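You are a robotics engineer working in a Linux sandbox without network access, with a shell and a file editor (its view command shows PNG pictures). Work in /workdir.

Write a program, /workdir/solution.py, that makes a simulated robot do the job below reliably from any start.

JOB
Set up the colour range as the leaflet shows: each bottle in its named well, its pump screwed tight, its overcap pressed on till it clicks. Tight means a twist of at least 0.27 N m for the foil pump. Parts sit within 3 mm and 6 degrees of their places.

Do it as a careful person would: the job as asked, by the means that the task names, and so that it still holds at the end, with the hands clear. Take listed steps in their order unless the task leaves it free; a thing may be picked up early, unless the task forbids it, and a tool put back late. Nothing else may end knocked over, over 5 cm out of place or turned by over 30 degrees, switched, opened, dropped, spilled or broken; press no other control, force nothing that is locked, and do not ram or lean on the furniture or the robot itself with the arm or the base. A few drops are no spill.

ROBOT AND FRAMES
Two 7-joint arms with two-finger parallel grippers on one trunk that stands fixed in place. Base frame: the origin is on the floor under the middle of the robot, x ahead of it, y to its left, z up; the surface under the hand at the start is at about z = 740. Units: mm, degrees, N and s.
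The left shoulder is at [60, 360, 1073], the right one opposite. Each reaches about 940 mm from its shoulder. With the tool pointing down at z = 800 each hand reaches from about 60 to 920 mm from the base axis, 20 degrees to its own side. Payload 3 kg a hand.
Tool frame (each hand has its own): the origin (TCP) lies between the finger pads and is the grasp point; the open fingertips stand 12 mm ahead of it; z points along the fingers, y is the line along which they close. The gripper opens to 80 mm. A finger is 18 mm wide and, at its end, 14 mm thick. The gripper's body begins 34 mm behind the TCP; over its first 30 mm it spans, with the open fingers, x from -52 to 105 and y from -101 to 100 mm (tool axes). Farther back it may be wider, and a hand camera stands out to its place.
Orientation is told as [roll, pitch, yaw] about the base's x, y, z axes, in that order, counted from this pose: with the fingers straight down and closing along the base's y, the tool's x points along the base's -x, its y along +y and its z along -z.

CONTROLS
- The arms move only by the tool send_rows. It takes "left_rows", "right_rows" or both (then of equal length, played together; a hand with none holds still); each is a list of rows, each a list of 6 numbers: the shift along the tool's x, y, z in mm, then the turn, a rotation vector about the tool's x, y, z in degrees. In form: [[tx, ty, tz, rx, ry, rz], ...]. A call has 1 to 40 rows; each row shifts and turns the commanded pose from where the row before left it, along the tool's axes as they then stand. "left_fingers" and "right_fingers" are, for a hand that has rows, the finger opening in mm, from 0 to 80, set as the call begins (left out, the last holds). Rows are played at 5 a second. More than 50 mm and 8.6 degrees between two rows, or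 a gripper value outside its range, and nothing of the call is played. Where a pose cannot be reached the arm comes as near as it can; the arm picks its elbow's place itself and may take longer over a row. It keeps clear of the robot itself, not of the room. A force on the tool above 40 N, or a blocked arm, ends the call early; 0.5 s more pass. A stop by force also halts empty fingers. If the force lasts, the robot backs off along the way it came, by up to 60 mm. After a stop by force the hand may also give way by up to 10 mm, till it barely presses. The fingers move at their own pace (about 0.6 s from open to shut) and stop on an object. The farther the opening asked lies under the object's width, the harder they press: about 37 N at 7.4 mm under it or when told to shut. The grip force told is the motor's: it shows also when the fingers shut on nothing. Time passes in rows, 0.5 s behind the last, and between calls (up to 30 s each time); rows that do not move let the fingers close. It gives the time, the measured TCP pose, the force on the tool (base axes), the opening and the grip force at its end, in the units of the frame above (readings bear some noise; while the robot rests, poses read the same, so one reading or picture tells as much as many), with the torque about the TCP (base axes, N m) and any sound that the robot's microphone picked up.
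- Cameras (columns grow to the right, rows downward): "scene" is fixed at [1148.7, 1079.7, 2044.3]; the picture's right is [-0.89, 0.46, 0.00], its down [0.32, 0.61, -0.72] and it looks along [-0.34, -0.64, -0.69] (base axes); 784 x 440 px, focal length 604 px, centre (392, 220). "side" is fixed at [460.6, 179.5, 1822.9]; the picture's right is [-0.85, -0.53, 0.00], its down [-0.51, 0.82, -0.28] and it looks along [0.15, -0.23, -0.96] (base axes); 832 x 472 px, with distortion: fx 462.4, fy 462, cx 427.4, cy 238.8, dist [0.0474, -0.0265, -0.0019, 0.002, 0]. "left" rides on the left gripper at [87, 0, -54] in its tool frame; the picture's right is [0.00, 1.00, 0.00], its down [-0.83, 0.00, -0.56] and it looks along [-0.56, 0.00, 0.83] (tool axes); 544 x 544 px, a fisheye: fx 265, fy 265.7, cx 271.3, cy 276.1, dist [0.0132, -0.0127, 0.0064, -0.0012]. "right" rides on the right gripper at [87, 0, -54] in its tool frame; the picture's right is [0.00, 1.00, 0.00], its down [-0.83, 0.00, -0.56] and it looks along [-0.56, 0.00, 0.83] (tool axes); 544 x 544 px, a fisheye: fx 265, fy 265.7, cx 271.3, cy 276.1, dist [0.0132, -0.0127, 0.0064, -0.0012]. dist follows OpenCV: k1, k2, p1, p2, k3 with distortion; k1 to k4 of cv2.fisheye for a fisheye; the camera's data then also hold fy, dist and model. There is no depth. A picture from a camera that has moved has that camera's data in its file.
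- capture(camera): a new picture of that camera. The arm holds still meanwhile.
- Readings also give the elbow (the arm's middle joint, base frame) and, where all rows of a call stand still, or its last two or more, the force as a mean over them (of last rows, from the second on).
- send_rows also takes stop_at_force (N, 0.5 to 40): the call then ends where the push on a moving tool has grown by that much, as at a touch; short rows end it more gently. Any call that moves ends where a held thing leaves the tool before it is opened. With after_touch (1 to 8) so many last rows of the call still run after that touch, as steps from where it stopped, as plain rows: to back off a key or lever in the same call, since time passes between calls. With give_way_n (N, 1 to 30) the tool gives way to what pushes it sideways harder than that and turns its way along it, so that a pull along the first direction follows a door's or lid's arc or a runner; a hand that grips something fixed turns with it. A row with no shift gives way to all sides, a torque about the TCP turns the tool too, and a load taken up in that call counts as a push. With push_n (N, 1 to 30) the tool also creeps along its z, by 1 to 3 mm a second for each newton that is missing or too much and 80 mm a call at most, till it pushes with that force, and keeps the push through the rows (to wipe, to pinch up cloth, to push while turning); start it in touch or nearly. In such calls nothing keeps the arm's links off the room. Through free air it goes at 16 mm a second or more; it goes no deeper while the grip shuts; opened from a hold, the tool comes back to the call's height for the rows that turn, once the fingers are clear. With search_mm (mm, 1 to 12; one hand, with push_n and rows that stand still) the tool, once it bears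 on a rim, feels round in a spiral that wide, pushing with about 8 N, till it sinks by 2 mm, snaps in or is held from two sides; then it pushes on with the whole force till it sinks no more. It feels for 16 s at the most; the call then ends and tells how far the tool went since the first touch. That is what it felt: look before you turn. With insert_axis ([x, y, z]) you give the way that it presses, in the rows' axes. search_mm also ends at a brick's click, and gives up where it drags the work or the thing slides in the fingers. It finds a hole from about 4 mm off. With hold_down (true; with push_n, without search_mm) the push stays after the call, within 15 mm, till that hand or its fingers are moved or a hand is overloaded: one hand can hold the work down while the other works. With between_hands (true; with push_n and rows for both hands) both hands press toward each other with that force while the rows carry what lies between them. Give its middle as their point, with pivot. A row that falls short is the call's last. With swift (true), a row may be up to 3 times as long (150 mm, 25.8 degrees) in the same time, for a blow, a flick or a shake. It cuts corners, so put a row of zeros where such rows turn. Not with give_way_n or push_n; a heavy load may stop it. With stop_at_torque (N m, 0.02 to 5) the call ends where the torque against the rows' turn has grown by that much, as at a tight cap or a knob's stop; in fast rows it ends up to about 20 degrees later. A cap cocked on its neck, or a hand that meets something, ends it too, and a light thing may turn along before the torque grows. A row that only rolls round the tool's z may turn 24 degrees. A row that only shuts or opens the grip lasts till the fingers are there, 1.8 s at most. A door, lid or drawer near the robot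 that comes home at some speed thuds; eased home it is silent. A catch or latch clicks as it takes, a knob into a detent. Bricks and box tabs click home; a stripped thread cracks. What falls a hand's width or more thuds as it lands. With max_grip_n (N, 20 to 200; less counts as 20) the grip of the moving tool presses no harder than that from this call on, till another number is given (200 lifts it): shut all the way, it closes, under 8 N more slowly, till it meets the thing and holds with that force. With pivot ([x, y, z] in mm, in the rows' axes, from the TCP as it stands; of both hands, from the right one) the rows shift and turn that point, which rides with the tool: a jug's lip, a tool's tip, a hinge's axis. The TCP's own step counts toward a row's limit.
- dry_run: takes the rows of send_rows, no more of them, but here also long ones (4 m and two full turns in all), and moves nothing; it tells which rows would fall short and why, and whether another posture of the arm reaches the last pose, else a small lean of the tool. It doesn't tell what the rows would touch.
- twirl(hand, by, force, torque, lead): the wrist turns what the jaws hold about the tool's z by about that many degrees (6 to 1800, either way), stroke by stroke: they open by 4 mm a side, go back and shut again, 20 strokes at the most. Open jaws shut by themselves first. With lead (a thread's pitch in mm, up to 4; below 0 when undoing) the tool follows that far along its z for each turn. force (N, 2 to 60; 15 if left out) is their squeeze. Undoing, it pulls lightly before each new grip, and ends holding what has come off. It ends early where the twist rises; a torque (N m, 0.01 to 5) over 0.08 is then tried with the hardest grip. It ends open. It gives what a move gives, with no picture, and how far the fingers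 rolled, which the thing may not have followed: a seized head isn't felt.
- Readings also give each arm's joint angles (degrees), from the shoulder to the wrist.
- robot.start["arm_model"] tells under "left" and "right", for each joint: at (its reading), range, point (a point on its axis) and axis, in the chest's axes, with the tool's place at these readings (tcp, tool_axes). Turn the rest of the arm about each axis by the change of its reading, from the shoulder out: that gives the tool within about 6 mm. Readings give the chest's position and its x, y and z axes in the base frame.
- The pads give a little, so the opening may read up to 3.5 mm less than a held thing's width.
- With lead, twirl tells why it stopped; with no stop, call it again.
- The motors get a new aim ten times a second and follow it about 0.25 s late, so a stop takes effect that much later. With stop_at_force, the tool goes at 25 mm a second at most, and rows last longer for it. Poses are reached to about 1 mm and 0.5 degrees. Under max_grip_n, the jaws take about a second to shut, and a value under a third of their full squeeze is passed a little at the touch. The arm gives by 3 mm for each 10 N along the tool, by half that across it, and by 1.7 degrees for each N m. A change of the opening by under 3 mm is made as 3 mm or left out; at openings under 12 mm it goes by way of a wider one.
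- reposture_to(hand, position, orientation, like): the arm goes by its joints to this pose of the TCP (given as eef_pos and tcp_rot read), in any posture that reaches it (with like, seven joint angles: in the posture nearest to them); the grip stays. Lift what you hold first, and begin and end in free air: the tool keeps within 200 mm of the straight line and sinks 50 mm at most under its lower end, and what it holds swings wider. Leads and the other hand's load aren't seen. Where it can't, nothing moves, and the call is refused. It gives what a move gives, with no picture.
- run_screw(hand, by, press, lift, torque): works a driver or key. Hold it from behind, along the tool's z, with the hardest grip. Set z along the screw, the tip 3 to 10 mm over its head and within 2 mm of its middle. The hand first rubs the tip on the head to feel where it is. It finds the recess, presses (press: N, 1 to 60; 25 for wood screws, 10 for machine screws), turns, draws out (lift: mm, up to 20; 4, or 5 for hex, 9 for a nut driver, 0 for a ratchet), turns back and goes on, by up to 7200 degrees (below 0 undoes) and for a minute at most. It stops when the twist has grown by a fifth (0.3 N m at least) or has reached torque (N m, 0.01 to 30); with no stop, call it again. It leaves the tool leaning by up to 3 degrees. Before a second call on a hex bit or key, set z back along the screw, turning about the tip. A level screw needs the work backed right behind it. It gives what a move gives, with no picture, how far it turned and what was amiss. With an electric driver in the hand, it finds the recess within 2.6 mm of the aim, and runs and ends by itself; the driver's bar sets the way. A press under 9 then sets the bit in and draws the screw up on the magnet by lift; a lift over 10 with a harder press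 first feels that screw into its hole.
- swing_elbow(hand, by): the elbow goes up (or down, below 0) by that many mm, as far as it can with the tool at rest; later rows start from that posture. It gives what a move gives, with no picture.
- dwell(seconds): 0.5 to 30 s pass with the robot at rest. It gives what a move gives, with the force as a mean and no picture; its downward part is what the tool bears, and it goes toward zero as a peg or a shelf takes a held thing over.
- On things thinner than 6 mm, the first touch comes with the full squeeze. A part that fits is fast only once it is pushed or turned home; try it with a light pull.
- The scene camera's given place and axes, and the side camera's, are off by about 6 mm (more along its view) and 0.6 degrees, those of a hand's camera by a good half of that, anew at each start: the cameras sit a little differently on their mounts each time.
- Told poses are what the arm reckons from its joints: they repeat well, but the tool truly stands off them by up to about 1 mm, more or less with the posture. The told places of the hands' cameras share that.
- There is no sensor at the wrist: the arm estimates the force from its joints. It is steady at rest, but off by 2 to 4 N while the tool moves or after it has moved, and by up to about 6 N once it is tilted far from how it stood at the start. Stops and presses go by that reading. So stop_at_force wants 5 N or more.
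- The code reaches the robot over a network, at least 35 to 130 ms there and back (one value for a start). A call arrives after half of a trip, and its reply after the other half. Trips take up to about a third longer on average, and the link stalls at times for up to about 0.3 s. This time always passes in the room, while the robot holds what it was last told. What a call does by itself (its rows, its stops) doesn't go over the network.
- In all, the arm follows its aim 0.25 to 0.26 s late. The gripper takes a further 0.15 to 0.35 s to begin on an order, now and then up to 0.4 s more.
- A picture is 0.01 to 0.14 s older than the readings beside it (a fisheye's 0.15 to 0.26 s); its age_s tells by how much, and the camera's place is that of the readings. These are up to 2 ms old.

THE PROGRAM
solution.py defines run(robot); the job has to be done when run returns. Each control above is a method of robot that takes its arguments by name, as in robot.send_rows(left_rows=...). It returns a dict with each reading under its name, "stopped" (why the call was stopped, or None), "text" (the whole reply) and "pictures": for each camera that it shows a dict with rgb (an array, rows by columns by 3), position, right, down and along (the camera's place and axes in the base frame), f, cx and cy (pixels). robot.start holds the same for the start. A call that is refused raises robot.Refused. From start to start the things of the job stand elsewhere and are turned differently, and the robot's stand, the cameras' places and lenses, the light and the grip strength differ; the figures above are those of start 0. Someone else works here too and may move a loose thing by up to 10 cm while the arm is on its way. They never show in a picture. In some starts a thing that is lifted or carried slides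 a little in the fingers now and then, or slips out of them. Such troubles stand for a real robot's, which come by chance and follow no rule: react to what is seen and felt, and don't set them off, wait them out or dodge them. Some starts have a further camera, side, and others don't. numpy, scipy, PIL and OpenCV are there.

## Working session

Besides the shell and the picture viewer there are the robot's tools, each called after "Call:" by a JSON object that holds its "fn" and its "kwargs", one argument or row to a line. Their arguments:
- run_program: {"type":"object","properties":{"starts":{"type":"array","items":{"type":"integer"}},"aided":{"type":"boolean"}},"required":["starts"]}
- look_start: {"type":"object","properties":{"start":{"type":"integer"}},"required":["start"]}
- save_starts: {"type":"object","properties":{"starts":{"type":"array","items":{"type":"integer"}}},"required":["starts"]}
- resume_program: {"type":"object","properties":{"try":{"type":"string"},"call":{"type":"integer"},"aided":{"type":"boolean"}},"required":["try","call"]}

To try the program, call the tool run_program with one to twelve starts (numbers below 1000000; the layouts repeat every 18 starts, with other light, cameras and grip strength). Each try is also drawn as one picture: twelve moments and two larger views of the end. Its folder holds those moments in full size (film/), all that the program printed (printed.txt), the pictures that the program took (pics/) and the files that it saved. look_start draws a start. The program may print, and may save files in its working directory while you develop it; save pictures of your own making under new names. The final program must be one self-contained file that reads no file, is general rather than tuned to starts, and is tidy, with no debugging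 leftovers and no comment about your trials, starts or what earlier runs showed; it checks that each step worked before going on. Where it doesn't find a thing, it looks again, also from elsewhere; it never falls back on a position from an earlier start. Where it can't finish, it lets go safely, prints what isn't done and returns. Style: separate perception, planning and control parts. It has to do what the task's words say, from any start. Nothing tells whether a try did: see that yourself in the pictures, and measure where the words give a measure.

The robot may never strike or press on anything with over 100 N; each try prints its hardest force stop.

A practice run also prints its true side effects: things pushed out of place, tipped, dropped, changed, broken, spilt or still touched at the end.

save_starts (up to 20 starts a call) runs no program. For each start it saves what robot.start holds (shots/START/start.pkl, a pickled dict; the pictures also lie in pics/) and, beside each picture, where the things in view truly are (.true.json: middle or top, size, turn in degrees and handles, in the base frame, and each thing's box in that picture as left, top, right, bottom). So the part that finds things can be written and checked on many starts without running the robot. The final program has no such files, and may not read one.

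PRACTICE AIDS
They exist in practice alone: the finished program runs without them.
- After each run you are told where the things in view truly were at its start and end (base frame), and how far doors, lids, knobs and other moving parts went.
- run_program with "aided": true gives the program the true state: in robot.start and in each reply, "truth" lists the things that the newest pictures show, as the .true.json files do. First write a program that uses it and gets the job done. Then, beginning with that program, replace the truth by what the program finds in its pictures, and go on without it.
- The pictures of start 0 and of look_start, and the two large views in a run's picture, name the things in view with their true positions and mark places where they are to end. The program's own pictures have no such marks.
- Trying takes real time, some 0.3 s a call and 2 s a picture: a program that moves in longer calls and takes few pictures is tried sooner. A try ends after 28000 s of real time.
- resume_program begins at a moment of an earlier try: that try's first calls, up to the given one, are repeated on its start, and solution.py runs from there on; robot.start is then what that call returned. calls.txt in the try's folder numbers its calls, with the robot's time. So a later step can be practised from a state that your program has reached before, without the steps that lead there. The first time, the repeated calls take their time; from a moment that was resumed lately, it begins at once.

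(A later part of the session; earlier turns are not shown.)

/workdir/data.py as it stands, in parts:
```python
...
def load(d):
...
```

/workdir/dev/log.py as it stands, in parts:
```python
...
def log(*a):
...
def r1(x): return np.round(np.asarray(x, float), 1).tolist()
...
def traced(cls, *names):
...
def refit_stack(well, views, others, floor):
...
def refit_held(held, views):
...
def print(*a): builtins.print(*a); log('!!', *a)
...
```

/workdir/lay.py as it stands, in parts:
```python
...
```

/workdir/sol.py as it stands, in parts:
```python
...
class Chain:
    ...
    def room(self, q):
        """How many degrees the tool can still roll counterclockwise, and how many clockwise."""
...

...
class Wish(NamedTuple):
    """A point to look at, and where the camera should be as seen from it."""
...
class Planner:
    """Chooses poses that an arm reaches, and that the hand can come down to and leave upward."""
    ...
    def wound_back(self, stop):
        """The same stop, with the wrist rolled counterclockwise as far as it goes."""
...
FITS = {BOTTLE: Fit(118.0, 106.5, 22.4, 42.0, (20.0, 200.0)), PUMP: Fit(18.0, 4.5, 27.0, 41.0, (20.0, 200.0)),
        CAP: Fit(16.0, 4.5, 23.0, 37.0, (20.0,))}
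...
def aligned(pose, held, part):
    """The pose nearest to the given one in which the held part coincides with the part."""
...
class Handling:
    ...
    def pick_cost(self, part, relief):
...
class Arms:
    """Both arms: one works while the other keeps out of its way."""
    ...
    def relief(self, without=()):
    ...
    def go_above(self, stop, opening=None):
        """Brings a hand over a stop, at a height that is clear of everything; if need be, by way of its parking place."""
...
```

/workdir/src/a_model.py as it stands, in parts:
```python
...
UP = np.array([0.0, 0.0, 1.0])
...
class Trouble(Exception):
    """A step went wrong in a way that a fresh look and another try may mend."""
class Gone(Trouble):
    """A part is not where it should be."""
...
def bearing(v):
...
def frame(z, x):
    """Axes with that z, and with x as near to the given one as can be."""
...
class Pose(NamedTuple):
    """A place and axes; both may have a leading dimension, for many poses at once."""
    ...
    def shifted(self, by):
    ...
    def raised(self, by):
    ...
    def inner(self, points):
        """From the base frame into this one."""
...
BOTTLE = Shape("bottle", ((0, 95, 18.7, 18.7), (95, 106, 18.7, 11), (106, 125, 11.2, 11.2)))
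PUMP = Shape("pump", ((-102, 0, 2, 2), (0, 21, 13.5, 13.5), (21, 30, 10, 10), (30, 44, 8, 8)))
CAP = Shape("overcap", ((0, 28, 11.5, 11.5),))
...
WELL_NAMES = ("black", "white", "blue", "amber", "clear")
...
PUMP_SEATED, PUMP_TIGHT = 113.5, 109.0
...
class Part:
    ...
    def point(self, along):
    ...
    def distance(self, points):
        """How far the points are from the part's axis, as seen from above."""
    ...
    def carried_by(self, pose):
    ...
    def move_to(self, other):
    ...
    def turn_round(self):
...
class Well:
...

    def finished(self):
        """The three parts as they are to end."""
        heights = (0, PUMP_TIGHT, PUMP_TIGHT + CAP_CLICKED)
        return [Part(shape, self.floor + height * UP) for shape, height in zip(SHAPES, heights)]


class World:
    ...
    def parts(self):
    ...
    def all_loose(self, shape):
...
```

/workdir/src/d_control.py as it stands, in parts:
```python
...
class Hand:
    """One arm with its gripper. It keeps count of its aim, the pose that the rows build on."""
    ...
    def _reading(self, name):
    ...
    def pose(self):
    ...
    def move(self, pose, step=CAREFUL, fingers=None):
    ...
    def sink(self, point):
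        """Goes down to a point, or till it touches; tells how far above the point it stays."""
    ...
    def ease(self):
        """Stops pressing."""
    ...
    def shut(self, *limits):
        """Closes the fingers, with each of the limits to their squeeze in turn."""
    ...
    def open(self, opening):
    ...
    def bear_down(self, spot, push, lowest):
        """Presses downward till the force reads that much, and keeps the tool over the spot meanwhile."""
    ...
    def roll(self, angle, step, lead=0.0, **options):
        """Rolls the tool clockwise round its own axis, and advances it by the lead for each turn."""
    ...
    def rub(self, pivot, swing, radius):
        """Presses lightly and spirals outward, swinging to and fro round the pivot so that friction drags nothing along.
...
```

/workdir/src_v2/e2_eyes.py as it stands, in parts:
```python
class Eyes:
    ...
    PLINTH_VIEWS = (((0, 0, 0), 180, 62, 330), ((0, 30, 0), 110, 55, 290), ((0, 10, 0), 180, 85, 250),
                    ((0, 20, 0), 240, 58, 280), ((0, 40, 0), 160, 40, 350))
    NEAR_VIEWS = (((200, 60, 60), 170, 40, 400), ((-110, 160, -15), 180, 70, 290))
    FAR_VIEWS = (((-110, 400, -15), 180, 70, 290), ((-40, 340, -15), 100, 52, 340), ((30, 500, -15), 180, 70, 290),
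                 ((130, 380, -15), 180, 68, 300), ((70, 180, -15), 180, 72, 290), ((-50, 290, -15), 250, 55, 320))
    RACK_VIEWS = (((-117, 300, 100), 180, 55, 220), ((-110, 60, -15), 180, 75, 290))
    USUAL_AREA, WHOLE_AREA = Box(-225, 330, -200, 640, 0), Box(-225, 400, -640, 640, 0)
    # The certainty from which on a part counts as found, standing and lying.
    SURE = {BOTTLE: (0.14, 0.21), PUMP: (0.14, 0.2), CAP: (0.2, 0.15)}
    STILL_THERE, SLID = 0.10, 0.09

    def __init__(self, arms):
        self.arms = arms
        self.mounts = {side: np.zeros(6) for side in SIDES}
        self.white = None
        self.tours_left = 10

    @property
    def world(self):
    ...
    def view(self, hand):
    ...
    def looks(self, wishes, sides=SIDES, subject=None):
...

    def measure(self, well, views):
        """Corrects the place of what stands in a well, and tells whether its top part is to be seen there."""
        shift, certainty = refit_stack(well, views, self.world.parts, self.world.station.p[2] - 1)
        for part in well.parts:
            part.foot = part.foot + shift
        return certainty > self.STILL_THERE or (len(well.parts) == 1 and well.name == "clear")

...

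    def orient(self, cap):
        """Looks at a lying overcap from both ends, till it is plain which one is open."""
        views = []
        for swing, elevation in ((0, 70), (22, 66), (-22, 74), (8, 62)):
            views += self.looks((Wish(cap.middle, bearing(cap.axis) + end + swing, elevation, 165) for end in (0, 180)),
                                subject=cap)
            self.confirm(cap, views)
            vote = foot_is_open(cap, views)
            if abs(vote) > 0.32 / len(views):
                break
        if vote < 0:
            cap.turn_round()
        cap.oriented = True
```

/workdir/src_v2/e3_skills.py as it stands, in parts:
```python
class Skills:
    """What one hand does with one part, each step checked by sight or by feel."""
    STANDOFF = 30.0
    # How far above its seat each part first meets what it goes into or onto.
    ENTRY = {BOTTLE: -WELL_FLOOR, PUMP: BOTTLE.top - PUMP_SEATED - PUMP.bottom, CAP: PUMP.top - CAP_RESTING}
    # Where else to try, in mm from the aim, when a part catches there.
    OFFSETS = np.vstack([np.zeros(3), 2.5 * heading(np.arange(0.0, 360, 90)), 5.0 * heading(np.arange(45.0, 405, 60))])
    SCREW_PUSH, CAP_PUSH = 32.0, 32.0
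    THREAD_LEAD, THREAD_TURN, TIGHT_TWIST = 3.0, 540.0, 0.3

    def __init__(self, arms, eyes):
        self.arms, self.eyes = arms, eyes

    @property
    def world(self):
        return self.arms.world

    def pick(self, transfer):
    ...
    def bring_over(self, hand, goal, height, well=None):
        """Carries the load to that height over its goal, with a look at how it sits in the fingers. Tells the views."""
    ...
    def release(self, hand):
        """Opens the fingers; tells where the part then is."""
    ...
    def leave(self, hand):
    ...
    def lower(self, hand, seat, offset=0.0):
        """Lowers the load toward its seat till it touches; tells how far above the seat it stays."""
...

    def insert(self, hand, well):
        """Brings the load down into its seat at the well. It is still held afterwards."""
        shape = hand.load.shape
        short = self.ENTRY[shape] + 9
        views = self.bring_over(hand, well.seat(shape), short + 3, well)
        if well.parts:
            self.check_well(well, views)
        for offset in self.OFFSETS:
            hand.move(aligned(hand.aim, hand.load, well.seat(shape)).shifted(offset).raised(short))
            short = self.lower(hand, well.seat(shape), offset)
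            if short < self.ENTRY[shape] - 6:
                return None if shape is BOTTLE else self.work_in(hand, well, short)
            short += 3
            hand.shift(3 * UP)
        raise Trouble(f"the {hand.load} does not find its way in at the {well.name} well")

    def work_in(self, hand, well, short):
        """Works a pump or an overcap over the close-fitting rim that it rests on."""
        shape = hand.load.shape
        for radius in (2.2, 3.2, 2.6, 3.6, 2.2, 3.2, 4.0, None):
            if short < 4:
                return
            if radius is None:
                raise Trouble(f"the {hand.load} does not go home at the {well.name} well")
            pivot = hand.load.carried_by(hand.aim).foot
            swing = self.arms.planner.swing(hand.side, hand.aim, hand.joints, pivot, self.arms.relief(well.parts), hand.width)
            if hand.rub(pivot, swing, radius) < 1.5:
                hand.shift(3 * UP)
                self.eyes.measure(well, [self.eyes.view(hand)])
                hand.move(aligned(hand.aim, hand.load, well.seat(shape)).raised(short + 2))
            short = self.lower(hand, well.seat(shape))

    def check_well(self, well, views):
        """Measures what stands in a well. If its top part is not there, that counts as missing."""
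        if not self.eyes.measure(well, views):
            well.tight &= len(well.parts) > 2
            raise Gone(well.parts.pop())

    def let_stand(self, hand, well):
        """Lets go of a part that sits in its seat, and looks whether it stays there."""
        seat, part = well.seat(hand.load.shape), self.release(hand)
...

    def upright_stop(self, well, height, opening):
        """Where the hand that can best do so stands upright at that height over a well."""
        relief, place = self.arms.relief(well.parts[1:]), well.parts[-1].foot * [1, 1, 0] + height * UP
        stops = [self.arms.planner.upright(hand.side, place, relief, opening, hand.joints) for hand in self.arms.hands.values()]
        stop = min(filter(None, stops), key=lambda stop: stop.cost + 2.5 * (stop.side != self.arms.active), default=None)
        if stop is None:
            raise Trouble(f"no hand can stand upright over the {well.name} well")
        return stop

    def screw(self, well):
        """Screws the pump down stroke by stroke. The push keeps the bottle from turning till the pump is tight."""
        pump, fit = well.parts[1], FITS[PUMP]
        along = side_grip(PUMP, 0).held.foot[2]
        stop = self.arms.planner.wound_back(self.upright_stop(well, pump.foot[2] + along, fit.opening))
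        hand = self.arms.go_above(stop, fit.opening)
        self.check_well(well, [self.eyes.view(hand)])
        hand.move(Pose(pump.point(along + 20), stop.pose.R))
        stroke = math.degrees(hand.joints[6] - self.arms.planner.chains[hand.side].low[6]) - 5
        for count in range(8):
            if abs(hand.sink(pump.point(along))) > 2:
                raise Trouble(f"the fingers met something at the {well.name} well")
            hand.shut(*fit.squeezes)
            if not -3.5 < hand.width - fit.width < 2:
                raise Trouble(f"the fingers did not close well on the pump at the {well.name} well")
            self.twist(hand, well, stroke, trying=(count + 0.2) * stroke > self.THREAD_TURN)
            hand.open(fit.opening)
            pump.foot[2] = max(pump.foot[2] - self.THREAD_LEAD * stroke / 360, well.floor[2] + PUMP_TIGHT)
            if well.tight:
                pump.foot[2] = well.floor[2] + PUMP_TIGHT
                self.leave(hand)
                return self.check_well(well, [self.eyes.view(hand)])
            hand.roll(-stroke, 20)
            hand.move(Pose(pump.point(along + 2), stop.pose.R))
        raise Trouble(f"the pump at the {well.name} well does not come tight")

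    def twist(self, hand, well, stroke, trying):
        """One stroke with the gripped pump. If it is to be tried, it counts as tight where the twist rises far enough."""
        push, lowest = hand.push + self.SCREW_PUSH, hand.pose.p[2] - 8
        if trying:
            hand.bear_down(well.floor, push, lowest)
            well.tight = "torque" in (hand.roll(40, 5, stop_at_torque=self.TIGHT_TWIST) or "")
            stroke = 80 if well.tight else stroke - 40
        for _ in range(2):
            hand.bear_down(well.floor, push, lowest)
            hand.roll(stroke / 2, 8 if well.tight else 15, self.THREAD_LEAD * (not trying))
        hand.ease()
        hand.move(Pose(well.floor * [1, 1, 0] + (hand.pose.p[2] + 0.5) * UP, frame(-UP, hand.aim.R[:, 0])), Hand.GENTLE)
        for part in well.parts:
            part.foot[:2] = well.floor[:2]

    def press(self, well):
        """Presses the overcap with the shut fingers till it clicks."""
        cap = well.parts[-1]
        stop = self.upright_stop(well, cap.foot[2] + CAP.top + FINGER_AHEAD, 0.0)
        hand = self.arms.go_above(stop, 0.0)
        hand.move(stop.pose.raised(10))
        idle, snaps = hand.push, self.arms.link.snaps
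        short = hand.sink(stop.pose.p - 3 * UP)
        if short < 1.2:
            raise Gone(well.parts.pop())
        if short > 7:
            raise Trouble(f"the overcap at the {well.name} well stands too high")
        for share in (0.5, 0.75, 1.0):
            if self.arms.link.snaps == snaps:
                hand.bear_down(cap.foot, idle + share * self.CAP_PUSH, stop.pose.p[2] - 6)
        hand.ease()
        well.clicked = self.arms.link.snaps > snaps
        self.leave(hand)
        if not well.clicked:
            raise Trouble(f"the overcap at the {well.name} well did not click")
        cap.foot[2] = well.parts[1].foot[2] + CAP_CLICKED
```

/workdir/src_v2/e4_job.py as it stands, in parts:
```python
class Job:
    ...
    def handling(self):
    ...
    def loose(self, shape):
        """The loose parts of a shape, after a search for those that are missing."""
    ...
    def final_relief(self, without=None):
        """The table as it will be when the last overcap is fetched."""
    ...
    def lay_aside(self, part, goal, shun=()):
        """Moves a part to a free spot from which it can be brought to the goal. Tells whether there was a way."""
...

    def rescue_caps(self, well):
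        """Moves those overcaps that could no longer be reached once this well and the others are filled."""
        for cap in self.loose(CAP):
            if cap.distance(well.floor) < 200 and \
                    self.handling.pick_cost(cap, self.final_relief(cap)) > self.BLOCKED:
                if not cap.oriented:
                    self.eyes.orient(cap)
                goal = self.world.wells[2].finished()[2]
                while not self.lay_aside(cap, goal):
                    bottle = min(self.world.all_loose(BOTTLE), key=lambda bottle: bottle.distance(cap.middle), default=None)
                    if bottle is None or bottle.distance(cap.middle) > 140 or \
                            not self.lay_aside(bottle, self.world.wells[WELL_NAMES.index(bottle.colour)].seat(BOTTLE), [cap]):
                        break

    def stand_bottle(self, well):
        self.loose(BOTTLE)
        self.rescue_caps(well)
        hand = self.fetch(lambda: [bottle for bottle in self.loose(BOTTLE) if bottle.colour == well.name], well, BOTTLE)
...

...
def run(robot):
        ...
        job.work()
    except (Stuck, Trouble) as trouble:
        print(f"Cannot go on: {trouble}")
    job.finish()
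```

```bash
cd /workdir && cat src/b2b_contour.py src/b3_leaflet.py src/b4_looks.py dev/log.py build.py
```

```text
# The exact profile of each shape, as corners (place along the axis, radius) from its foot to its top.
PROFILES = {
    BOTTLE: np.array([(0, 0), (0, 14.5), (0.9, 16.7), (2.4, 17.8), (4.5, 18.2), (95, 18.2), (99, 17.6), (102, 16),
                      (104.5, 13.6), (106, 10.8), (125, 10.8), (125, 8.8), (124, 8.8)]),
    PUMP: np.array([(-102, 0), (-102, 1.9), (0, 1.9), (0, 13.3), (20, 13.3), (20, 9.7), (29.5, 9.7), (29.5, 7.7),
                    (44.5, 7.7), (44.5, 0)]),
    CAP: np.array([(1, 10.3), (0, 10.3), (0, 11.4), (28, 11.4), (28, 0)])}


def hides(part, points, eye):
    """Whether the part's body lies between each point and the eye."""
    sight = points[:, None] + unit(eye - points)[:, None] * np.geomspace(1.5, 250, 34)[:, None] - part.foot
    along = sight @ part.axis
    profile = PROFILES[part.shape][1:-2] if part.shape is BOTTLE else PROFILES[part.shape][1 + (part.shape is CAP):-1]
    radius = np.interp(along, *profile.T, left=0, right=0)
    return (np.linalg.norm(sight - along[..., None] * part.axis, axis=-1) < radius - 0.3).any(1)


def contour(part, eye, spacing):
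    """The edges that the part shows to the eye: points, the short step along the edge at each, and weights."""
    profile = PROFILES[part.shape]
    axes = frame(part.axis, eye - part.foot + 1e-3 * across(part.axis))
    distance, _, height = (eye - part.foot) @ axes
    spans = np.diff(profile, axis=0)
    normals = unit(spans[:, ::-1] * [-1, 1])    # along the axis, and away from it

    def facing(face, along, radius, cosine):
        return normals[face, 0] * (height - along) + normals[face, 1] * (distance * cosine - radius)

    def place(along, radius, angle):
        return np.stack([radius * np.cos(angle), radius * np.sin(angle), along + 0 * angle], -1)

    pieces = []
    for face, span in enumerate(spans):
        along, radius = profile[face]
        if face:
            count = math.ceil(math.tau * radius / spacing)
            angle = (np.arange(count) + 0.5) * math.tau / count
            fronts = sum(facing(f, along, radius, np.cos(angle)) > 0 for f in (face - 1, face))
            crease = 0.5 * (normals[face - 1] @ normals[face] < 0.3)
            weight = np.choose(fronts, [crease * (part.shape is CAP), 1.0, crease])
            pieces.append((place(along, radius, angle), place(0, math.tau * radius / count, angle + math.pi / 2), weight))
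        cosine = -facing(face, along, radius, 0) / (normals[face, 1] * distance + 1e-9)
        if abs(cosine) < 1:
            count = math.ceil(np.linalg.norm(span) / spacing)
            along, radius = (profile[face] + span * (np.arange(count)[:, None] + 0.5) / count).T
            for angle in np.outer([1, -1], np.full(count, math.acos(cosine))):
                pieces.append((place(along, radius, angle), place(*span / count, angle), np.ones(count)))
    points, steps, weights = (np.concatenate(piece) for piece in zip(*pieces))
    points, steps = points @ axes.T + part.foot, steps @ axes.T
    shown = (weights > 0) & ((part.shape is CAP) | ~hides(part, points, eye))
    return points[shown], steps[shown], weights[shown]


class Tracing:
    """A part's contour in some views, to score small moves of it. Other parts hide it, and so does a floor."""

    def __init__(self, part, views, others=(), floor=-np.inf):
        self.part, self.traces = part, []
        for view in views:
            distance = np.linalg.norm(part.middle - view.pose.p)
            if distance > 470:
                continue
            points, steps, weights = contour(part, view.pose.p, max(1.5, distance / 90))
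            pixels = view.project(points)
            shown = view.sees(pixels) & (points[:, 2] > floor)
            for other in [*others, *view.loads]:
                if other is not part and angle_between(other.middle - view.pose.p, part.middle - view.pose.p) < 40:
                    shown &= ~hides(other, points, view.pose.p)
            weights = weights * np.linalg.norm(view.project(points + steps) - pixels, axis=1) * min(1, 200 / distance)
            if shown.sum() > 10:
                self.traces.append((view, points[shown], unit(steps[shown]), weights[shown]))
        self.weights = np.concatenate([[30.0]] + [trace[3] for trace in self.traces])

    def _supports(self, moves, blur):
        supports = [view.support(moves.outer(points), tangents @ np.swapaxes(moves.R, 1, 2), blur)[0]
                    for view, points, tangents, _ in self.traces]
        return np.concatenate([np.zeros((len(moves.p), 1))] + supports, 1).clip(-0.15)

    def score(self, moves, blur):
        """How well the views bear the contour out after each of the rigid moves, from about 0 to 1."""
        return self._supports(moves, blur) @ self.weights / self.weights.sum()

    def certainty(self):
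        """The score along the weaker part of the contour, which a stray edge or two cannot fake."""
        support = self._supports(Pose(np.zeros((1, 3)), np.eye(3)[None]), MEDIUM)[0]
        order = np.argsort(support)
        before = np.cumsum(self.weights[order]) - self.weights[order]
        weaker = order[before < 0.7 * self.weights.sum()]
        return np.average(support[weaker], weights=self.weights[weaker])


def moves_about(pivot, shifts, axis, angles):
    R = turn(axis, angles)
    return Pose(pivot + shifts - R @ pivot, R)


def refit(part, views, reach, others=(), floor=-np.inf):
    """The part, shifted at its own height (and swung, if it lies) to where the views show it; and its certainty."""
    others = [other for other in others if other is not part]
    swing = min(16, reach * (3 if part.shape is CAP else 1)) * part.lying
    for blur, spans, count in ((SOFT, [reach, reach, swing], 9 if reach > 3 else 5), (MEDIUM, [1.2, 1.2, swing / 4], 5)):
        tracing = Tracing(part, views, others, floor)

        def moves(x):
            return moves_about(part.middle, x * [1, 1, 0], UP, x[:, 2])

        best, _ = climb(lambda x: tracing.score(moves(x), blur), [0, 0, 0], spans, 2, count)
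        part = part.carried_by(moves(best[None]).at(0))
    return part, Tracing(part, views, others, floor).certainty()


def refit_stack(well, views, others, floor):
    """How far what stands in a well is to be shifted, as the views show it; and then the certainty of its top part."""
    tracings = [Tracing(part, views, others, floor) for part in well.parts]
    shares = np.array([tracing.weights.sum() for tracing in tracings])

    def score(shifts, blur):
        moves = moves_about(well.floor, shifts, UP, np.zeros(len(shifts)))
        astray = np.linalg.norm(well.parts[0].foot + shifts - well.floor, axis=1) - WELL_PLAY
        return shares @ [tracing.score(moves, blur) for tracing in tracings] / shares.sum() - \
            0.005 * dot(shifts, shifts) - np.maximum(astray, 0)

    shift, _ = climb(lambda shifts: score(shifts, SOFT), [0, 0, 0], [3.5, 3.5, 0], 1, 9)
    shift, _ = climb(lambda shifts: score(shifts, MEDIUM), shift, [1, 1, 0], 3)
    top = well.parts[-1]
    rest = [other for other in others if other is not top]
    return shift, Tracing(replace(top, foot=top.foot + shift), views, rest, floor).certainty()


def refit_held(held, views):
    """A held part, slid and swung between the fingers to where the views show it; and the certainty gained by that.

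    It is taken to slide downward rather than sideways.
    """
    closing = np.array([0.0, 1.0, 0.0])
    down = unit(-views[-1].tool.R[2] * [1, 0, 1])
    views = [view.from_tool() for view in views]
    before = Tracing(held, views).certainty()

    def moves(x):
        return moves_about(np.zeros(3), x[:, :2] @ [down, np.cross(closing, down)], closing, x[:, 2])

    for blur, spans, count in ((SOFT, [13, 9, 16], 19), (MEDIUM, [1.5, 1, 1.5], 5)):
        tracing = Tracing(held, views)
        best, _ = climb(lambda x: tracing.score(moves(x), blur) - np.abs(x) @ [0.003, 0.025, 0.006], [0, 0, 0], spans, 2, count)
        held = held.carried_by(moves(best[None]).at(0))
    return held, Tracing(held, views).certainty() - before


def locate_leaflet(station, views):
    """The pose of the middle of the leaflet's lower edge (x points away behind it), or None."""
    rise = np.array([math.sin(math.radians(LEAFLET_LEAN)), 0, math.cos(math.radians(LEAFLET_LEAN))])
    sideways = np.array([0.0, 1.0, 0.0])
    width, height = np.linspace(-0.46, 0.46, 9) * LEAFLET_WIDTH, np.linspace(0.05, 0.95, 8) * LEAFLET_HEIGHT
    points = np.vstack([np.outer(width, sideways) + up * rise for up in (0, LEAFLET_HEIGHT)] +
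                       [np.outer(height, rise) + side * LEAFLET_WIDTH / 2 * sideways for side in (1, -1)])
    tangents = np.vstack([np.tile(sideways, (2 * len(width), 1)), np.tile(rise, (2 * len(height), 1))])

    def poses(x):
        return Pose(station.outer(np.c_[x[:, :2], np.full(len(x), TABLE.top + LEAFLET_LEDGE)]), station.R @ turn(UP, x[:, 2]))

    def score(x):
        at = poses(x)
        edge, along = at.outer(points), tangents @ np.swapaxes(at.R, 1, 2)
        supports = [view.support(edge, along, SOFT) for view in views]
        return sum((s.clip(0) * seen).sum(1) for s, seen in supports) / (sum(seen.sum(1) for _, seen in supports) + 40)

    coarse = grid(np.arange(100, 300, 5), np.arange(-200, 200, 6), np.arange(-24, 25, 2))
    scores = np.concatenate([score(block) for block in np.array_split(coarse, 12)])
    best, quality = max((climb(score, x, [5, 5, 2], 3) for x in coarse[np.argsort(-scores)[:12]]), key=lambda fit: fit[1])
    return poses(best[None]).at(0) if quality > 0.35 else None


# Each bottle's look against the plinth's white: how milky it is, and how much redder than blue.
TINTS = {"black": (0.07, 0.05), "white": (0.62, 0.0), "blue": (0.26, -0.7), "amber": (0.06, 0.5), "clear": (0.36, 0.0)}


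def white_point(world, views):
    spots = world.station.outer(grid([27], np.linspace(-155, 155, 15), [0]))
    pixels = [view.project(spots) for view in views]
    return np.median(np.vstack([view.sample(view.rgb, at)[view.sees(at)] for view, at in zip(views, pixels)]), 0)


def tint_misfit(bottle, views, white):
    """How unlike each colour of the range the bottle looks."""
    colours = []
    for view in views:
        sideways = unit(np.cross(bottle.axis, bottle.middle - view.pose.p))
        pixels = view.project(bottle.point(np.linspace(10, 80, 8))[:, None] + np.outer([-9, -4, 4, 9], sideways))
        if np.linalg.norm(bottle.middle - view.pose.p) < 470:
            colours.append(view.sample(view.rgb, pixels)[view.sees(pixels)] / white)
    red, _, blue = np.vstack(colours).T
    milky = np.quantile(np.minimum(red, blue) - 1.5 * np.maximum(red - blue, 0), 0.35)
    redness = math.log(np.median(red) / np.median(blue))
    return np.array([(3 * (max(milky, 0.05) - m)) ** 2 + (2 * (redness - r)) ** 2 for m, r in map(TINTS.get, WELL_NAMES)])


def name_bottles(world):
    """Shares out the colours that are not yet in the wells among the loose bottles."""
    bottles = world.all_loose(BOTTLE)
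    free = [i for i, well in enumerate(world.wells) if not well.has(BOTTLE)]
    if bottles:
        for row, column in zip(*linear_sum_assignment([bottle.tints[free] for bottle in bottles])):
            bottles[row].colour = WELL_NAMES[free[column]]


def openness(cap, view):
    """How much darker than the wall an overcap's far end looks: an open end shows one wall less."""
    ray = cap.middle - view.pose.p
    onward = cap.axis * np.sign(dot(ray, cap.axis))
    sideways = unit(np.cross(onward, ray))
    below = np.cross(sideways, onward)
    below *= np.sign(dot(below, ray))
    spread = np.linspace(-7.5, 7.5, 11)[:, None, None]
    chord, depth = cap.middle + 13.5 * onward + spread * sideways, np.sqrt(10.3 ** 2 - spread ** 2) * below
    grey = view.rgb.astype(np.float32).mean(2)
    mouth = view.sample(grey, view.project(chord + depth * np.linspace(-0.3, 0.55, 4)[:, None]))
    wall = view.sample(grey, view.project(chord + depth - onward * np.linspace(2.5, 6, 4)[:, None]))
    ground = view.sample(grey, view.project(cap.point(np.linspace(2, 26, 7))[:, None] + np.outer([-15, 15], sideways)))
    return np.clip(np.median((wall - mouth).mean(1)) / max(np.median(wall) - np.median(ground), 15), -0.15, 0.4)


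def foot_is_open(cap, views):
    """Above 0 if a lying overcap's foot looks more open than its top; 0 unless both ends were seen."""
    votes = {-1: [], 1: []}
    for view in views:
        ray = cap.middle - view.pose.p
        slant = dot(unit(ray), cap.axis)
        if 0.2 < abs(slant) < 0.62 and np.linalg.norm(ray) < 330 and view.sees(view.project(cap.hulls()[0])).all():
            votes[int(np.sign(slant))].append(openness(cap, view))
    return np.median(votes[-1]) - np.median(votes[1]) if all(votes.values()) else 0.0


# ---------------- development aids (not part of the final file)
import pickle, json, time, traceback, builtins, functools
from PIL import Image
np.set_printoptions(precision=1, suppress=True, linewidth=220)
def log(*a):
    with open('log.txt', 'a') as f: f.write(' '.join(str(x) for x in a) + '\n')
DEV = {'n': 0, 'calls': 0, 'truth': None, 'stack': []}
SH = {'display bottle': BOTTLE, 'foil pump': PUMP, 'pump overcap': CAP}
def r1(x): return np.round(np.asarray(x, float), 1).tolist()
def near_truth(point, shape=None, T=None):
    T = [t for t in (T or DEV['truth'] or []) if t['name'] in SH and shape in (None, SH[t['name']])]
    return min(T, key=lambda t: np.linalg.norm(np.array(t['centre']) - point), default=None)
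def centre(part): return part.point((part.shape.top + part.shape.bottom) / 2 - 7 * (part.shape is PUMP))
def versus(part):
    t = near_truth(centre(part), part.shape)
    return '' if t is None else f"true-err {r1(centre(part) - t['centre'])} tilt {t['tilt']} yaw {t['yaw']}"
_call = Link.call
def _logged(self, control, **kw):
    r = _call(self, control, **kw); DEV['calls'] += 1
    DEV['truth'] = r.get('truth') or DEV['truth']
    side = kw.get('hand') or ('left' if 'left_rows' in kw else 'right' if 'right_rows' in kw else None)
    known = ('time', 'left_', 'right_', 'chest', 'left j', 'right j')
    extra = [x[:150] for x in r['text'].split('\n') if x and not x.startswith(known + ('stops so far',))]
    if side:
        opts = {k.split('_')[-1]: v for k, v in kw.items() if not k.endswith('rows') and k not in ('hand', 'position', 'orientation', 'like')}
        hand = DEV['job'].arms.hands[side]; more = ''
        if hand.load is not None: more = versus(hand.load.carried_by(hand.pose))
        elif 'screw' in DEV['stack'] and DEV['truth']:
            p, b = near_truth(hand.pose.p - 55 * UP, PUMP), near_truth(hand.pose.p - 65 * UP, BOTTLE)
            if p and b: more = f"pump {p['centre']} bottle {b['centre'][:2]} yaw {b['yaw']} tilt {b['tilt']} rel {(b['yaw'] - p['yaw']) % 360}"
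        log('  ', DEV['calls'], side[0], control if control != 'send_rows' else len(kw[side + '_rows']), opts or '', 't', r['time'], 'p', r[side + '_eef_pos'], 'r', np.array(r[side + '_tcp_rot']).round(), 'q7', round(r[side + '_joint angles'][6]),
            'F', r[side + '_ft_force'], 'Tz', r[side + '_torque'][2], 'w', r[side + '_width'], 'g', r[side + '_grip_force'], more, extra or '')
    elif extra: log('  ', DEV['calls'], control, extra)
    return r
Link.call = _logged
def _saved(self):
    if DEV['n'] >= DEV.get('budget', 230): raise KeyError('picture budget spent')
    self.rest(); r = self.link.robot.capture(camera=self.side); p = r['pictures'][self.side]; DEV['n'] += 1; DEV['calls'] += 1
    DEV['truth'] = r.get('truth') or DEV['truth']; job = DEV['job']
    rec = {k: v for k, v in p.items() if k != 'rgb'}
    rec.update(side=self.side, tool=tuple(self.pose), width=self.width, truth=DEV['truth'], mounts=job.eyes.mounts, station=job.world and tuple(job.world.station),
               load=self.load and (self.load.shape.name, self.load.foot, self.load.axis), tag=tuple(DEV['stack']), call=DEV['calls'],
               parts=job.world and [(q.shape.name, q.foot.copy(), q.axis.copy(), q.colour) for q in job.world.parts])
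    pickle.dump(rec, open(f"v{DEV['n']:03d}.pkl", 'wb')); Image.fromarray(p['rgb']).save(f"v{DEV['n']:03d}.png")
    log('   pic', DEV['n'], self.side)
    return p
Hand.picture = _saved
_can = Hand.can_follow
def _can_logged(self, path, last):
    ok = _can(self, path, last); DEV['calls'] += 1
    if not ok: log('   dry run falls short', self.side, r1(last.p))
    return ok
Hand.can_follow = _can_logged
def brief(x):
    if isinstance(x, Part): return f"{x}@{r1(x.middle)}ax{np.round(x.axis, 2).tolist()}"
    if isinstance(x, Transfer):
        g = x.grip.held; return f"T({brief(x.part)} -> {r1(x.goal.middle)} {x.pick.side} phi {np.degrees(np.arctan2(g.axis[0], -g.axis[2])) if abs(g.axis[1]) < .5 else 999:.0f} cost {x.cost:.1f})"
    if isinstance(x, Well): return x.name
    if isinstance(x, Shape): return x.name
    if isinstance(x, Exception): return repr(x)
    return ''
def traced(cls, *names):
    for name in names:
        def wrap(f, name=name):
            @functools.wraps(f)
            def g(self, *a, **k):
                log('>' * (len(DEV['stack']) + 1), name, *filter(None, map(brief, a))); DEV['stack'].append(name)
                try: return f(self, *a, **k)
                finally: DEV['stack'].pop()
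            return g
        setattr(cls, name, wrap(getattr(cls, name)))
traced(Job, 'stand_bottle', 'fit_pump', 'fit_cap', 'lay_aside')
traced(Skills, 'pick', 'put_down', 'insert', 'work_in', 'let_stand', 'screw', 'press')
traced(Eyes, 'survey', 'orient')
_stack = refit_stack
def refit_stack(well, views, others, floor):
    s, q = _stack(well, views, others, floor); b = well.parts[0]
    log('   stack', well.name, len(well.parts), 'moved', r1(s[:2]), 'q %.2f' % q, versus(replace(b, foot=b.foot + s))); return s, q
_held = refit_held
def refit_held(held, views):
    h, g = _held(held, views); tool = views[-1].tool
    log('   held', held.shape.name, 'gain %.2f' % g, 'moved', r1(centre(h) - centre(held)), 'swung %.1f' % angle_between(h.axis, held.axis), 'before', versus(held.carried_by(tool)), 'after', versus(h.carried_by(tool))[:28]); return h, g
_fit = Eyes.fit
def _fit_logged(self, part, views, reach):
    f, q = _fit(self, part, views, reach); log('   refit', brief(f), 'moved', r1(f.middle - part.middle), 'q %.2f' % q, versus(f)); return f, q
Eyes.fit = _fit_logged
_find = find_parts
def find_parts(world, shape, lying, views, area, most):
    found = _find(world, shape, lying, views, area, most + 2); log('   find', shape.name, lying, len(views), [(r1(p.middle[:2]), round(float(q), 2)) for p, q in found]); return found[:most]
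_open = foot_is_open
def foot_is_open(cap, views):
    v = _open(cap, views); t = near_truth(cap.middle, CAP)
    log('   vote %.2f' % v, len(views), '' if t is None else 'truth says %+d' % -np.sign(heading(t['yaw']) @ cap.axis)); return v
def print(*a): builtins.print(*a); log('!!', *a)
_init = Job.__init__
def _init_logged(self, robot): DEV['job'] = self; DEV['truth'] = robot.start.get('truth'); _init(self, robot)
Job.__init__ = _init_logged
_run = run
def run(robot):
    t0 = time.time()
    try: _run(robot)
    except Exception: log(traceback.format_exc()); builtins.print('crashed', traceback.format_exc()[-300:])
    log('end; real', round(time.time() - t0), 'pics', DEV['n'], 'calls', DEV['calls'])
import sys,glob
def source(extra=()):
    return ''.join(open(f).read() for f in sorted(glob.glob('/workdir/src/*.py'))+list(extra))
if __name__=='__main__':
    s=source(sys.argv[1:]); compile(s,'solution.py','exec'); open('/workdir/solution.py','w').write(s); open('/workdir/sol.py','w').write(source())
    print(len(s.split('\n')),'lines')
```

```bash
cd /workdir && ls && ls -d */ | head -80 && cat t13.py | head -60
```

```text
base.py
build.py
cam.py
caprows.pkl
crops.py
data.py
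dev
ex1.py
ex10.py
ex11.py
ex12.py
ex2.py
ex3.py
ex4.py
ex5.py
ex6.py
ex7.py
ex8.py
ex9.py
fit0.py
kin.py
lay.py
leaf.py
leaflets.pkl
meas.py
mont.py
pics
prof.py
runs
scr.py
scr2.py
shots
sol.py
solution.py
src
src_v1
src_v2
start0
sv
t1.py
t10.py
t11.py
t12.py
t13.py
t14.py
t15.py
t16.py
t17.py
t2.py
t3.py
t4.py
t5.py
t6.py
t7.py
t8.py
t9.py
t_kin.py
truth.py
v
vg.py
dev/
pics/
runs/
shots/
src/
src_v1/
src_v2/
start0/
sv/
v/
from data import *
from lay import layout
import json,sys
start=pickle.load(open('shots/0/start.pkl','rb'))
def world_of(s):
    O,B,C=layout(s); w=World(Pose(np.array([O[0],O[1],775.]),np.eye(3)))
    T=json.load(open(f'sv/{s}/truth.json')); w.loose=truth_parts(T)
    w.leaflet=Pose(w.station.outer([150.,LY.get(s,0),-29.5]),turn(UP,0.))
    return w
LY={}
def show(t):
    if t is None: return 'none'
    g=t.grip.held; return f"{t.pick.side[0]} phi {np.degrees(np.arctan2(g.axis[0],-g.axis[2])) if abs(g.axis[1])<.5 else 999:.0f} cost {t.cost:.1f} pick {t.pick.cost:.1f}"
if __name__=='__main__':
  pl=Planner(start)
  for s in map(int,sys.argv[1:]):
    w=world_of(s); H=Handling(pl,w); t0=time.time()
    final=[p for well in w.wells for p in well.finished()]; R=Relief(w,final)
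    print('layout',s,w.station.p[:2],'cap pick costs in final',[round(float(H.pick_cost(c,R)),1) for c in w.all_loose(CAP)])
    out=[]
    for b in w.all_loose(BOTTLE):
        well=w.wells[WELL_NAMES.index(b.colour)]; r=Relief(w,[p for p in w.parts if p is not b]); out.append(show(H.transfer(b,[well.seat(BOTTLE)],r,r)))
    print('  B',out); out=[]
    for i,well in enumerate(w.wells):
        p=w.all_loose(PUMP)[i]; r=Relief(w,[q for q in final+w.all_loose(PUMP) if q is not p and q.shape is not CAP and not(q.shape is PUMP and np.linalg.norm((q.foot-well.floor)[:2])<5)])
        out.append(show(H.transfer(p,[well.finished()[1]],r,r)))
    print('  P',out); out=[]
    for i,well in enumerate(w.wells):
        r2=Relief(w,[q for q in final if q.shape is BOTTLE or np.linalg.norm((q.foot-well.floor)[:2])>5])
        out.append([round(float(t.cost),1) if t else None for t in (H.transfer(c,[well.finished()[2]],Relief(w,final+[q for q in w.all_loose(CAP) if q is not c]),r2) for c in w.all_loose(CAP))])
    print('  C',out,round(time.time()-t0))
```

```bash
cd /workdir && D=$(ls -d */028* 028* 2>/dev/null); echo $D; for d in $D; do echo == $d; ls $d | grep -v '^v[0-9]' ; grep -h "stack" $d/log.txt | awk '{print $2,$3,$(NF>8?8:8)}' | tr '\n' ';' | cut -c1-1500; done
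```

```text
runs/028_start0 runs/028_start4 runs/028_start7
== runs/028_start0
calls.txt
film
film.png
log.txt
pics
printed.txt
solution.py
black 1 0.31;white 1 0.22;blue 1 0.21;amber 1 0.27;clear 1 0.10;black 1 0.27;black 2 0.19;black 2 0.30;black 2 0.19;white 1 0.19;white 2 0.22;white 2 0.22;white 2 0.12;blue 1 0.17;blue 2 0.15;blue 2 0.23;blue 2 -0.02;black 2 0.20;
== runs/028_start4
calls.txt
film
film.png
log.txt
pics
printed.txt
solution.py
black 1 0.39;white 1 0.23;blue 1 0.24;amber 1 0.25;clear 1 0.15;black 1 0.26;black 2 0.21;black 2 0.29;black 2 0.20;white 1 0.22;white 2 0.16;blue 1 0.18;blue 2 0.20;amber 1 0.16;amber 2 0.27;amber 2 0.26;amber 2 0.26;clear 1 0.03;clear 1 0.15;clear 2 0.20;clear 2 0.30;clear 2 0.24;blue 2 0.22;blue 2 0.01;white 2 -0.05;amber 2 -0.07;
== runs/028_start7
calls.txt
film
film.png
log.txt
pics
printed.txt
solution.py
black 1 0.35;white 1 0.30;blue 1 0.22;amber 1 0.21;clear 1 0.08;black 1 0.28;black 2 0.25;black 2 0.25;black 2 0.26;white 1 0.41;white 2 0.24;white 2 0.26;white 2 0.14;blue 1 0.19;blue 2 0.18;blue 2 0.18;blue 2 0.26;amber 1 0.28;amber 2 0.24;clear 1 0.08;clear 2 0.23;amber 2 0.24;amber 2 0.23;clear 2 0.19;clear 2 0.25;black 2 0.22;black 3 0.15;white 2 0.09;blue 2 0.19;blue 3 0.21;amber 2 0.24;amber 3 0.16;clear 2 0.28;clear 3 0.23;
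```

```bash
cd /workdir && python - <<'EOF'
import re
def sub(path, old, new):
    s = open(path).read()
    assert s.count(old) == 1, (path, old[:60], s.count(old))
    open(path, 'w').write(s.replace(old, new))

sub('src/a_model.py', '''    def finished(self):
''', '''    def lose(self):
        """Takes its top part off the books; tells the trouble that this is."""
        if len(self.parts) < 3:
            self.turned, self.tight = 0.0, False
        return Gone(self.parts.pop())

    def finished(self):
''')

p = 'src/e3_skills.py'
sub(p, '''    SCREW_PUSH, CAP_PUSH = 32.0, 32.0
    THREAD_LEAD, THREAD_TURN, TIGHT_TWIST = 3.0, 540.0, 0.3
''', '''    SCREW_PUSH, CAP_PUSH, TIGHT_TWIST = 34.0, 32.0, 0.3
''')
s = open(p).read()
a, b = s.index('    def insert(self'), s.index('    def upright_stop')
s = s[:a] + '''    def insert(self, hand, well):
        """Brings the load down into its seat at the well. It is still held afterwards."""
        shape = hand.load.shape
        short = self.ENTRY[shape] + 9
        views = self.bring_over(hand, well.seat(shape), short + 3, well)
        seen = not well.parts or self.eyes.measure(well, views)
        for offset in self.OFFSETS[:5 if shape is CAP else None]:
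            hand.move(aligned(hand.aim, hand.load, well.seat(shape)).shifted(offset).raised(short))
            short = self.lower(hand, well.seat(shape), offset)
            if short < -2.5 and not seen:
                raise well.lose()
            if short < self.ENTRY[shape] - 6:
                return None if shape is BOTTLE else self.work_in(hand, well, short)
            short += 3
            hand.shift(3 * UP)
        if shape is CAP:
            hand.load.turn_round()
            raise Trouble(f"the overcap does not go over the pump at the {well.name} well, so it must be upside down")
        raise Trouble(f"the {hand.load} does not find its way in at the {well.name} well")

    def work_in(self, hand, well, short):
        """Works a pump or an overcap over the close-fitting rim that it rests on."""
        shape = hand.load.shape
        for radius in (2.2, 3.2, 2.6, 3.6, 2.2, 3.2, 4.0, None):
            if short < 5.5:
                return
            if radius is None:
                raise Trouble(f"the {hand.load} does not go home at the {well.name} well")
            pivot = hand.load.carried_by(hand.aim).foot
            swing = self.arms.planner.swing(hand.side, hand.aim, hand.joints, pivot, self.arms.relief(well.parts), hand.width)
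            if hand.rub(pivot, swing, radius) < 1.5:
                hand.shift(3 * UP)
                views = [self.eyes.view(hand)]
                self.eyes.check_grip(hand, views)
                self.eyes.measure(well, views)
                hand.move(aligned(hand.aim, hand.load, well.seat(shape)).raised(short + 2))
            short = self.lower(hand, well.seat(shape))

    def let_stand(self, hand, well):
        """Lets go of a part that sits in its seat, and looks whether it stays there."""
        seat, part = well.seat(hand.load.shape), self.release(hand)
        part.move_to(seat)
        well.parts.append(part)
        self.leave(hand)
        self.eyes.check_well(well, hand)

''' + s[b:]
a, b = s.index('    def screw(self'), s.index('    def press(self')
s = s[:a] + '''    def screw(self, well):
        """Screws the pump down stroke by stroke. The push keeps the bottle from turning till the pump is tight."""
        pump, fit, planner = well.parts[1], FITS[PUMP], self.arms.planner
        stop = planner.wound_back(self.upright_stop(well, pump.foot[2] + fit.height, fit.opening))
        hand, chain = self.arms.go_above(stop, fit.opening), planner.chains[stop.side]
        seen = self.eyes.measure(well, [self.eyes.view(hand)])
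        hand.move(Pose(pump.point(fit.height + 20), stop.pose.R))
        for _ in range(6):
            if abs(hand.sink(pump.point(fit.height))) > 2:
                raise Trouble(f"the fingers met something at the {well.name} well")
            hand.shut(*fit.squeezes)
            if not -3.5 < hand.width - fit.width < 2:
                raise Trouble(f"the fingers did not close well on the pump at the {well.name} well") if seen else well.lose()
            self.twist(hand, well, chain.room(hand.joints)[1] - 5)
            hand.open(fit.opening)
            if well.tight:
                return self.leave(hand)
            hand.roll(10 - chain.room(hand.joints)[0], 20)
            hand.move(Pose(pump.point(fit.height + 2), frame(-UP, hand.aim.R[:, 0])))
        raise Trouble(f"the pump at the {well.name} well does not come tight")

    def twist(self, hand, well, stroke):
        """One stroke with the gripped pump. Once its thread is used up, it is tight if the twist rises far enough."""
        push, lowest, used_up = hand.push + self.SCREW_PUSH, hand.pose.p[2] - 8, well.turned > THREAD_TURN
        if used_up:
            hand.bear_down(well.floor, push, lowest)
            well.tight = "torque" in (hand.roll(40, 5, stop_at_torque=self.TIGHT_TWIST) or "")
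            stroke = 80 if well.tight else stroke - 40
        for _ in range(2):
            hand.bear_down(well.floor, push, lowest)
            if not hand.roll(stroke / 2, 8 if well.tight else 15, THREAD_LEAD * (not used_up)):
                well.turned += stroke / 2
        hand.ease()
        hand.move(Pose(well.floor * [1, 1, 0] + (hand.pose.p[2] + 0.5) * UP, frame(-UP, hand.aim.R[:, 0])), Hand.GENTLE)
        bottle, pump = well.parts
        bottle.foot = well.floor.copy()
        pump.foot = bottle.point(max(PUMP_SEATED - THREAD_LEAD * well.turned / 360, PUMP_TIGHT))

''' + s[b:]
s = s.replace("            raise Gone(well.parts.pop())\n        if short > 7", "            raise well.lose()\n        if short > 7")
open(p, 'w').write(s)

p = 'src/e2_eyes.py'
sub(p, 'PUMP: (0.14, 0.2)', 'PUMP: (0.14, 0.16)')
sub(p, 'STILL_THERE, SLID = 0.10, 0.09', 'STILL_THERE, SLID = 0.10, 0.13')
s = open(p).read()
a, b = s.index('    def measure(self'), s.index('    def orient(self')
s = s[:a] + '''    def measure(self, well, views, least=STILL_THERE):
        """Corrects the place of what stands in a well, and tells whether its top part is to be seen there."""
        shift, certainty = refit_stack(well, views, self.world.parts, self.world.station.p[2] - 1)
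        for part in well.parts:
            part.foot = part.foot + shift
        return certainty > least

    def check_well(self, well, hand):
        """Looks whether a well's top part stands there, if need be from more sides. A clear bottle hardly shows."""
        top = well.parts[-1]
        if not self.measure(well, [self.view(hand)]) and top.colour != "clear":
            wishes = [Wish(top.point(top.shape.top - 15), azimuth, 50, 170) for azimuth in (135, 180, 225)]
            views = self.looks(wishes, [hand.side], top)
            if views and not self.measure(well, views, self.STILL_THERE / 2):
                raise well.lose()

    def check_grip(self, hand, views):
        """Corrects where the load sits in the fingers. That it slid down is believed sooner than any other shift."""
        held, gain = refit_held(hand.load, views)
        down = -hand.pose.R[2]
        slide = (held.middle - hand.load.middle) @ down
        if gain > self.SLID:
            hand.load.move_to(held)
        elif slide > 2.5:
            hand.load.foot = hand.load.foot + slide * down

''' + s[b:]
open(p, 'w').write(s)

p = 'src/e4_job.py'
s = open(p).read()
a, b = s.index('    def rescue_caps(self'), s.index('    def stand_bottle(self')
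s = s[:a] + '''    def rescue_caps(self, well):
        """Moves the overcaps that would be out of reach once the wells are filled, and the bottles that hinder that."""
        wells = dict(zip(WELL_NAMES, self.world.wells))
        for cap in self.loose(CAP):
            if cap.distance(well.floor) < 200 and self.handling.pick_cost(cap, self.final_relief(cap)) > self.BLOCKED:
                for bottle in sorted(self.world.all_loose(BOTTLE), key=lambda bottle: bottle.distance(cap.middle)) + [None]:
                    if self.lay_aside(cap, wells["blue"].finished()[2]) or not bottle or bottle.distance(cap.middle) > 190:
                        break
                    self.lay_aside(bottle, wells[bottle.colour].seat(BOTTLE), [cap])

''' + s[b:]
s = s.replace('''    except (Stuck, Trouble) as trouble:
        print(f"Cannot go on: {trouble}")''', '''    except Exception as trouble:    # whatever stops the work, the hands still have to let go safely
        print(f"Cannot go on: {trouble}")''')
open(p, 'w').write(s)

p = 'dev/log.py'
sub(p, "def print(*a): builtins.print(*a); log('!!', *a)", """def print(*a):
    builtins.print(*a); log('!!', *a)
    if str(a[0]).startswith('Cannot go on'): log(traceback.format_exc())
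_elbow = Planner.elbow_up
def _elbow_logged(self, side, pose, now):
    q = _elbow(self, side, pose, now)
    if q is not None: log('   elbow_up', side, np.degrees(now).round(), '->', np.degrees(q).round())
    return q
Planner.elbow_up = _elbow_logged
_leaf = locate_leaflet
def locate_leaflet(station, views):
    l = _leaf(station, views); log('   station', r1(station.p), 'leaflet', l and (r1(station.inner(l.p)), r1(bearing(l.R[:, 0])))); return l
_above = Arms.go_above
def _above_logged(self, stop, opening=None):
    h = _above(self, stop, opening); log('   above', h.side, 'q', np.degrees(h.joints).round(), 'elbow', h._reading('elbow'), 'cost %.1f' % stop.cost); return h
Arms.go_above = _above_logged""")
sub(p, "traced(Eyes, 'survey', 'orient')", "traced(Eyes, 'survey', 'orient')\ntraced(Handling, 'refuge')")
EOF
python build.py dev/log.py && cat data.py lay.py | head -80
```

```text
2252 lines
from sol import *
import pickle,glob,time
from PIL import Image
np.set_printoptions(precision=1,suppress=True,linewidth=200)
SH={'display bottle':BOTTLE,'foil pump':PUMP,'pump overcap':CAP}
def truth_parts(T):
    out=[];nb=0
    for t in T:
        shape=SH.get(t['name'])
        if shape is None: continue
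        c=np.array(t['centre'],float)+[0,0,.5]; axis=UP.copy() if t['tilt']<45 else -heading(t['yaw']) if shape is CAP else heading(90.*round(t['yaw']/90)%180*-1+90+(t['yaw']+45)%90-45)
        out.append(Part(shape,c-axis*(-36 if shape is PUMP else shape.top/2),axis))
        if shape is BOTTLE: out[-1].colour=WELL_NAMES[nb%5]; nb+=1
    return out
def loadview(f,mounts=None):
    r=pickle.load(open(f,'rb')); r['rgb']=np.array(Image.open(f[:-4]+'.png')); v=View(r,Pose(*r['tool']),r['width'])
    v.pose=v.mounted((mounts or r['mounts'])[r['side']]); v.rec=r; v.tag=r['tag']; v.side=r['side']; return v
def load(d):
    cal=pickle.load(open(d+'/cal.pkl','rb')); V=[loadview(f,cal['mounts']) for f in sorted(glob.glob(d+'/v*.pkl'))]
    return World(Pose(*cal['station'])),V,truth_parts(cal['truth'])
def crop(v,P,half=26,n=130,up=None):
    """virtual pinhole view looking at P; half-width in mm at P"""
    z=unit(P-v.pose.p); R=frame(z,np.cross(z,UP if up is None else up)); g=np.linspace(-half,half,n)
    X,Y=np.meshgrid(g,g); pts=P+X[...,None]*R[:,0]+Y[...,None]*R[:,1]
    uv=v.project(pts).astype(np.float32); return cv2.remap(v.rgb,uv,None,cv2.INTER_CUBIC)
def sheet(ims,cols,f='v/a.png'):
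    ims=list(ims)+[ims[0]*0]*(-len(ims)%cols)
    Image.fromarray(np.vstack([np.hstack(ims[i:i+cols]) for i in range(0,len(ims),cols)]).astype(np.uint8)).save(f)
RUNS=sorted(glob.glob('runs/019_start*'))
def overlay(v,part,half=80,n=400,spacing=3,gain=1.5,centre=None,up=None):
    P=part.middle if centre is None else centre
    z=unit(P-v.pose.p); R=frame(z,np.cross(z,UP if up is None else up)); im=crop(v,P,half,n,up).astype(float); im=np.clip((im-np.median(im))*gain+110,0,255).astype(np.uint8)
    pts,_,w=contour(part,v.pose.p,spacing); w=w[None]; q=(pts-v.pose.p)@R; q=q[:,:2]/q[:,2:]*np.linalg.norm(P-v.pose.p)
    for (x,y),k in zip((q+half)/(2*half)*(n-1),w[0]):
        if k>0.05: cv2.circle(im,(int(round(x)),int(round(y))),1,(255,0,0) if k>0.7 else (0,255,0),-1)
    return im
def tparts(T):
    """true parts; axis from tilt/yaw only for upright or lying ones"""
    out=[]
    for t in T:
        shape=SH.get(t['name'])
        if shape is None: continue
        c=np.array(t['centre'],float); z=t['foot_top_z']
        if t['tilt']<20:
            foot=np.array([c[0],c[1],c[2]+{BOTTLE:-62,PUMP:36,CAP:-14}[shape]]); p=Part(shape,foot)
        else: p=truth_parts([t])[0]
        p.t=t; out.append(p)
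    return out
def views(d,nums): return [loadview(f'{d}/v{n:03d}.pkl') for n in nums]
def nearest(v,shape,P=None):
    P=v.tool.p if P is None else P
    return min((p for p in tparts(v.rec['truth']) if p.shape is shape),key=lambda p:np.linalg.norm(p.middle[:2]-P[:2]))
from cam import *
def layout(s):
    T=json.load(open(f'sv/{s}/truth.json')); P=[t for t in T if t['name']=='foil pump']; rx,ry,_=P[0]['centre']
    return np.array([rx+117.3,ry+196.5,0]),[t for t in T if t['name']=='display bottle'],[t for t in T if t['name']=='pump overcap']
if __name__=='__main__':
  ims=[]
  for s in range(18):
    O,B,C=layout(s)
    print(s,O[:2],'B',[(int(b['centre'][0]-O[0]),int(b['centre'][1]-O[1]))+(('L',int(b['yaw'])) if b['tilt']>45 else ()) for b in B],'C',[(int(b['centre'][0]-O[0]),int(b['centre'][1]-O[1])) for b in C])
    c=Cam(loadpic(f'sv/{s}/L4.pkl')); 
    o=c.ortho(O[0]-260,O[0]+420,O[1]-560,O[1]+660,742,res=3.0)
    for y in range(-500,700,100): cv2.line(o,(int((660-y)/3),88),(int((660-y)/3),92),(255,0,0))
    cv2.putText(o,str(s),(5,20),0,0.7,(255,255,0),2); ims.append(o)
  ims+=[ims[0]*0]*2
  Image.fromarray(np.vstack([np.hstack(ims[i:i+4]) for i in range(0,20,4)])).save('v/a.png')
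```

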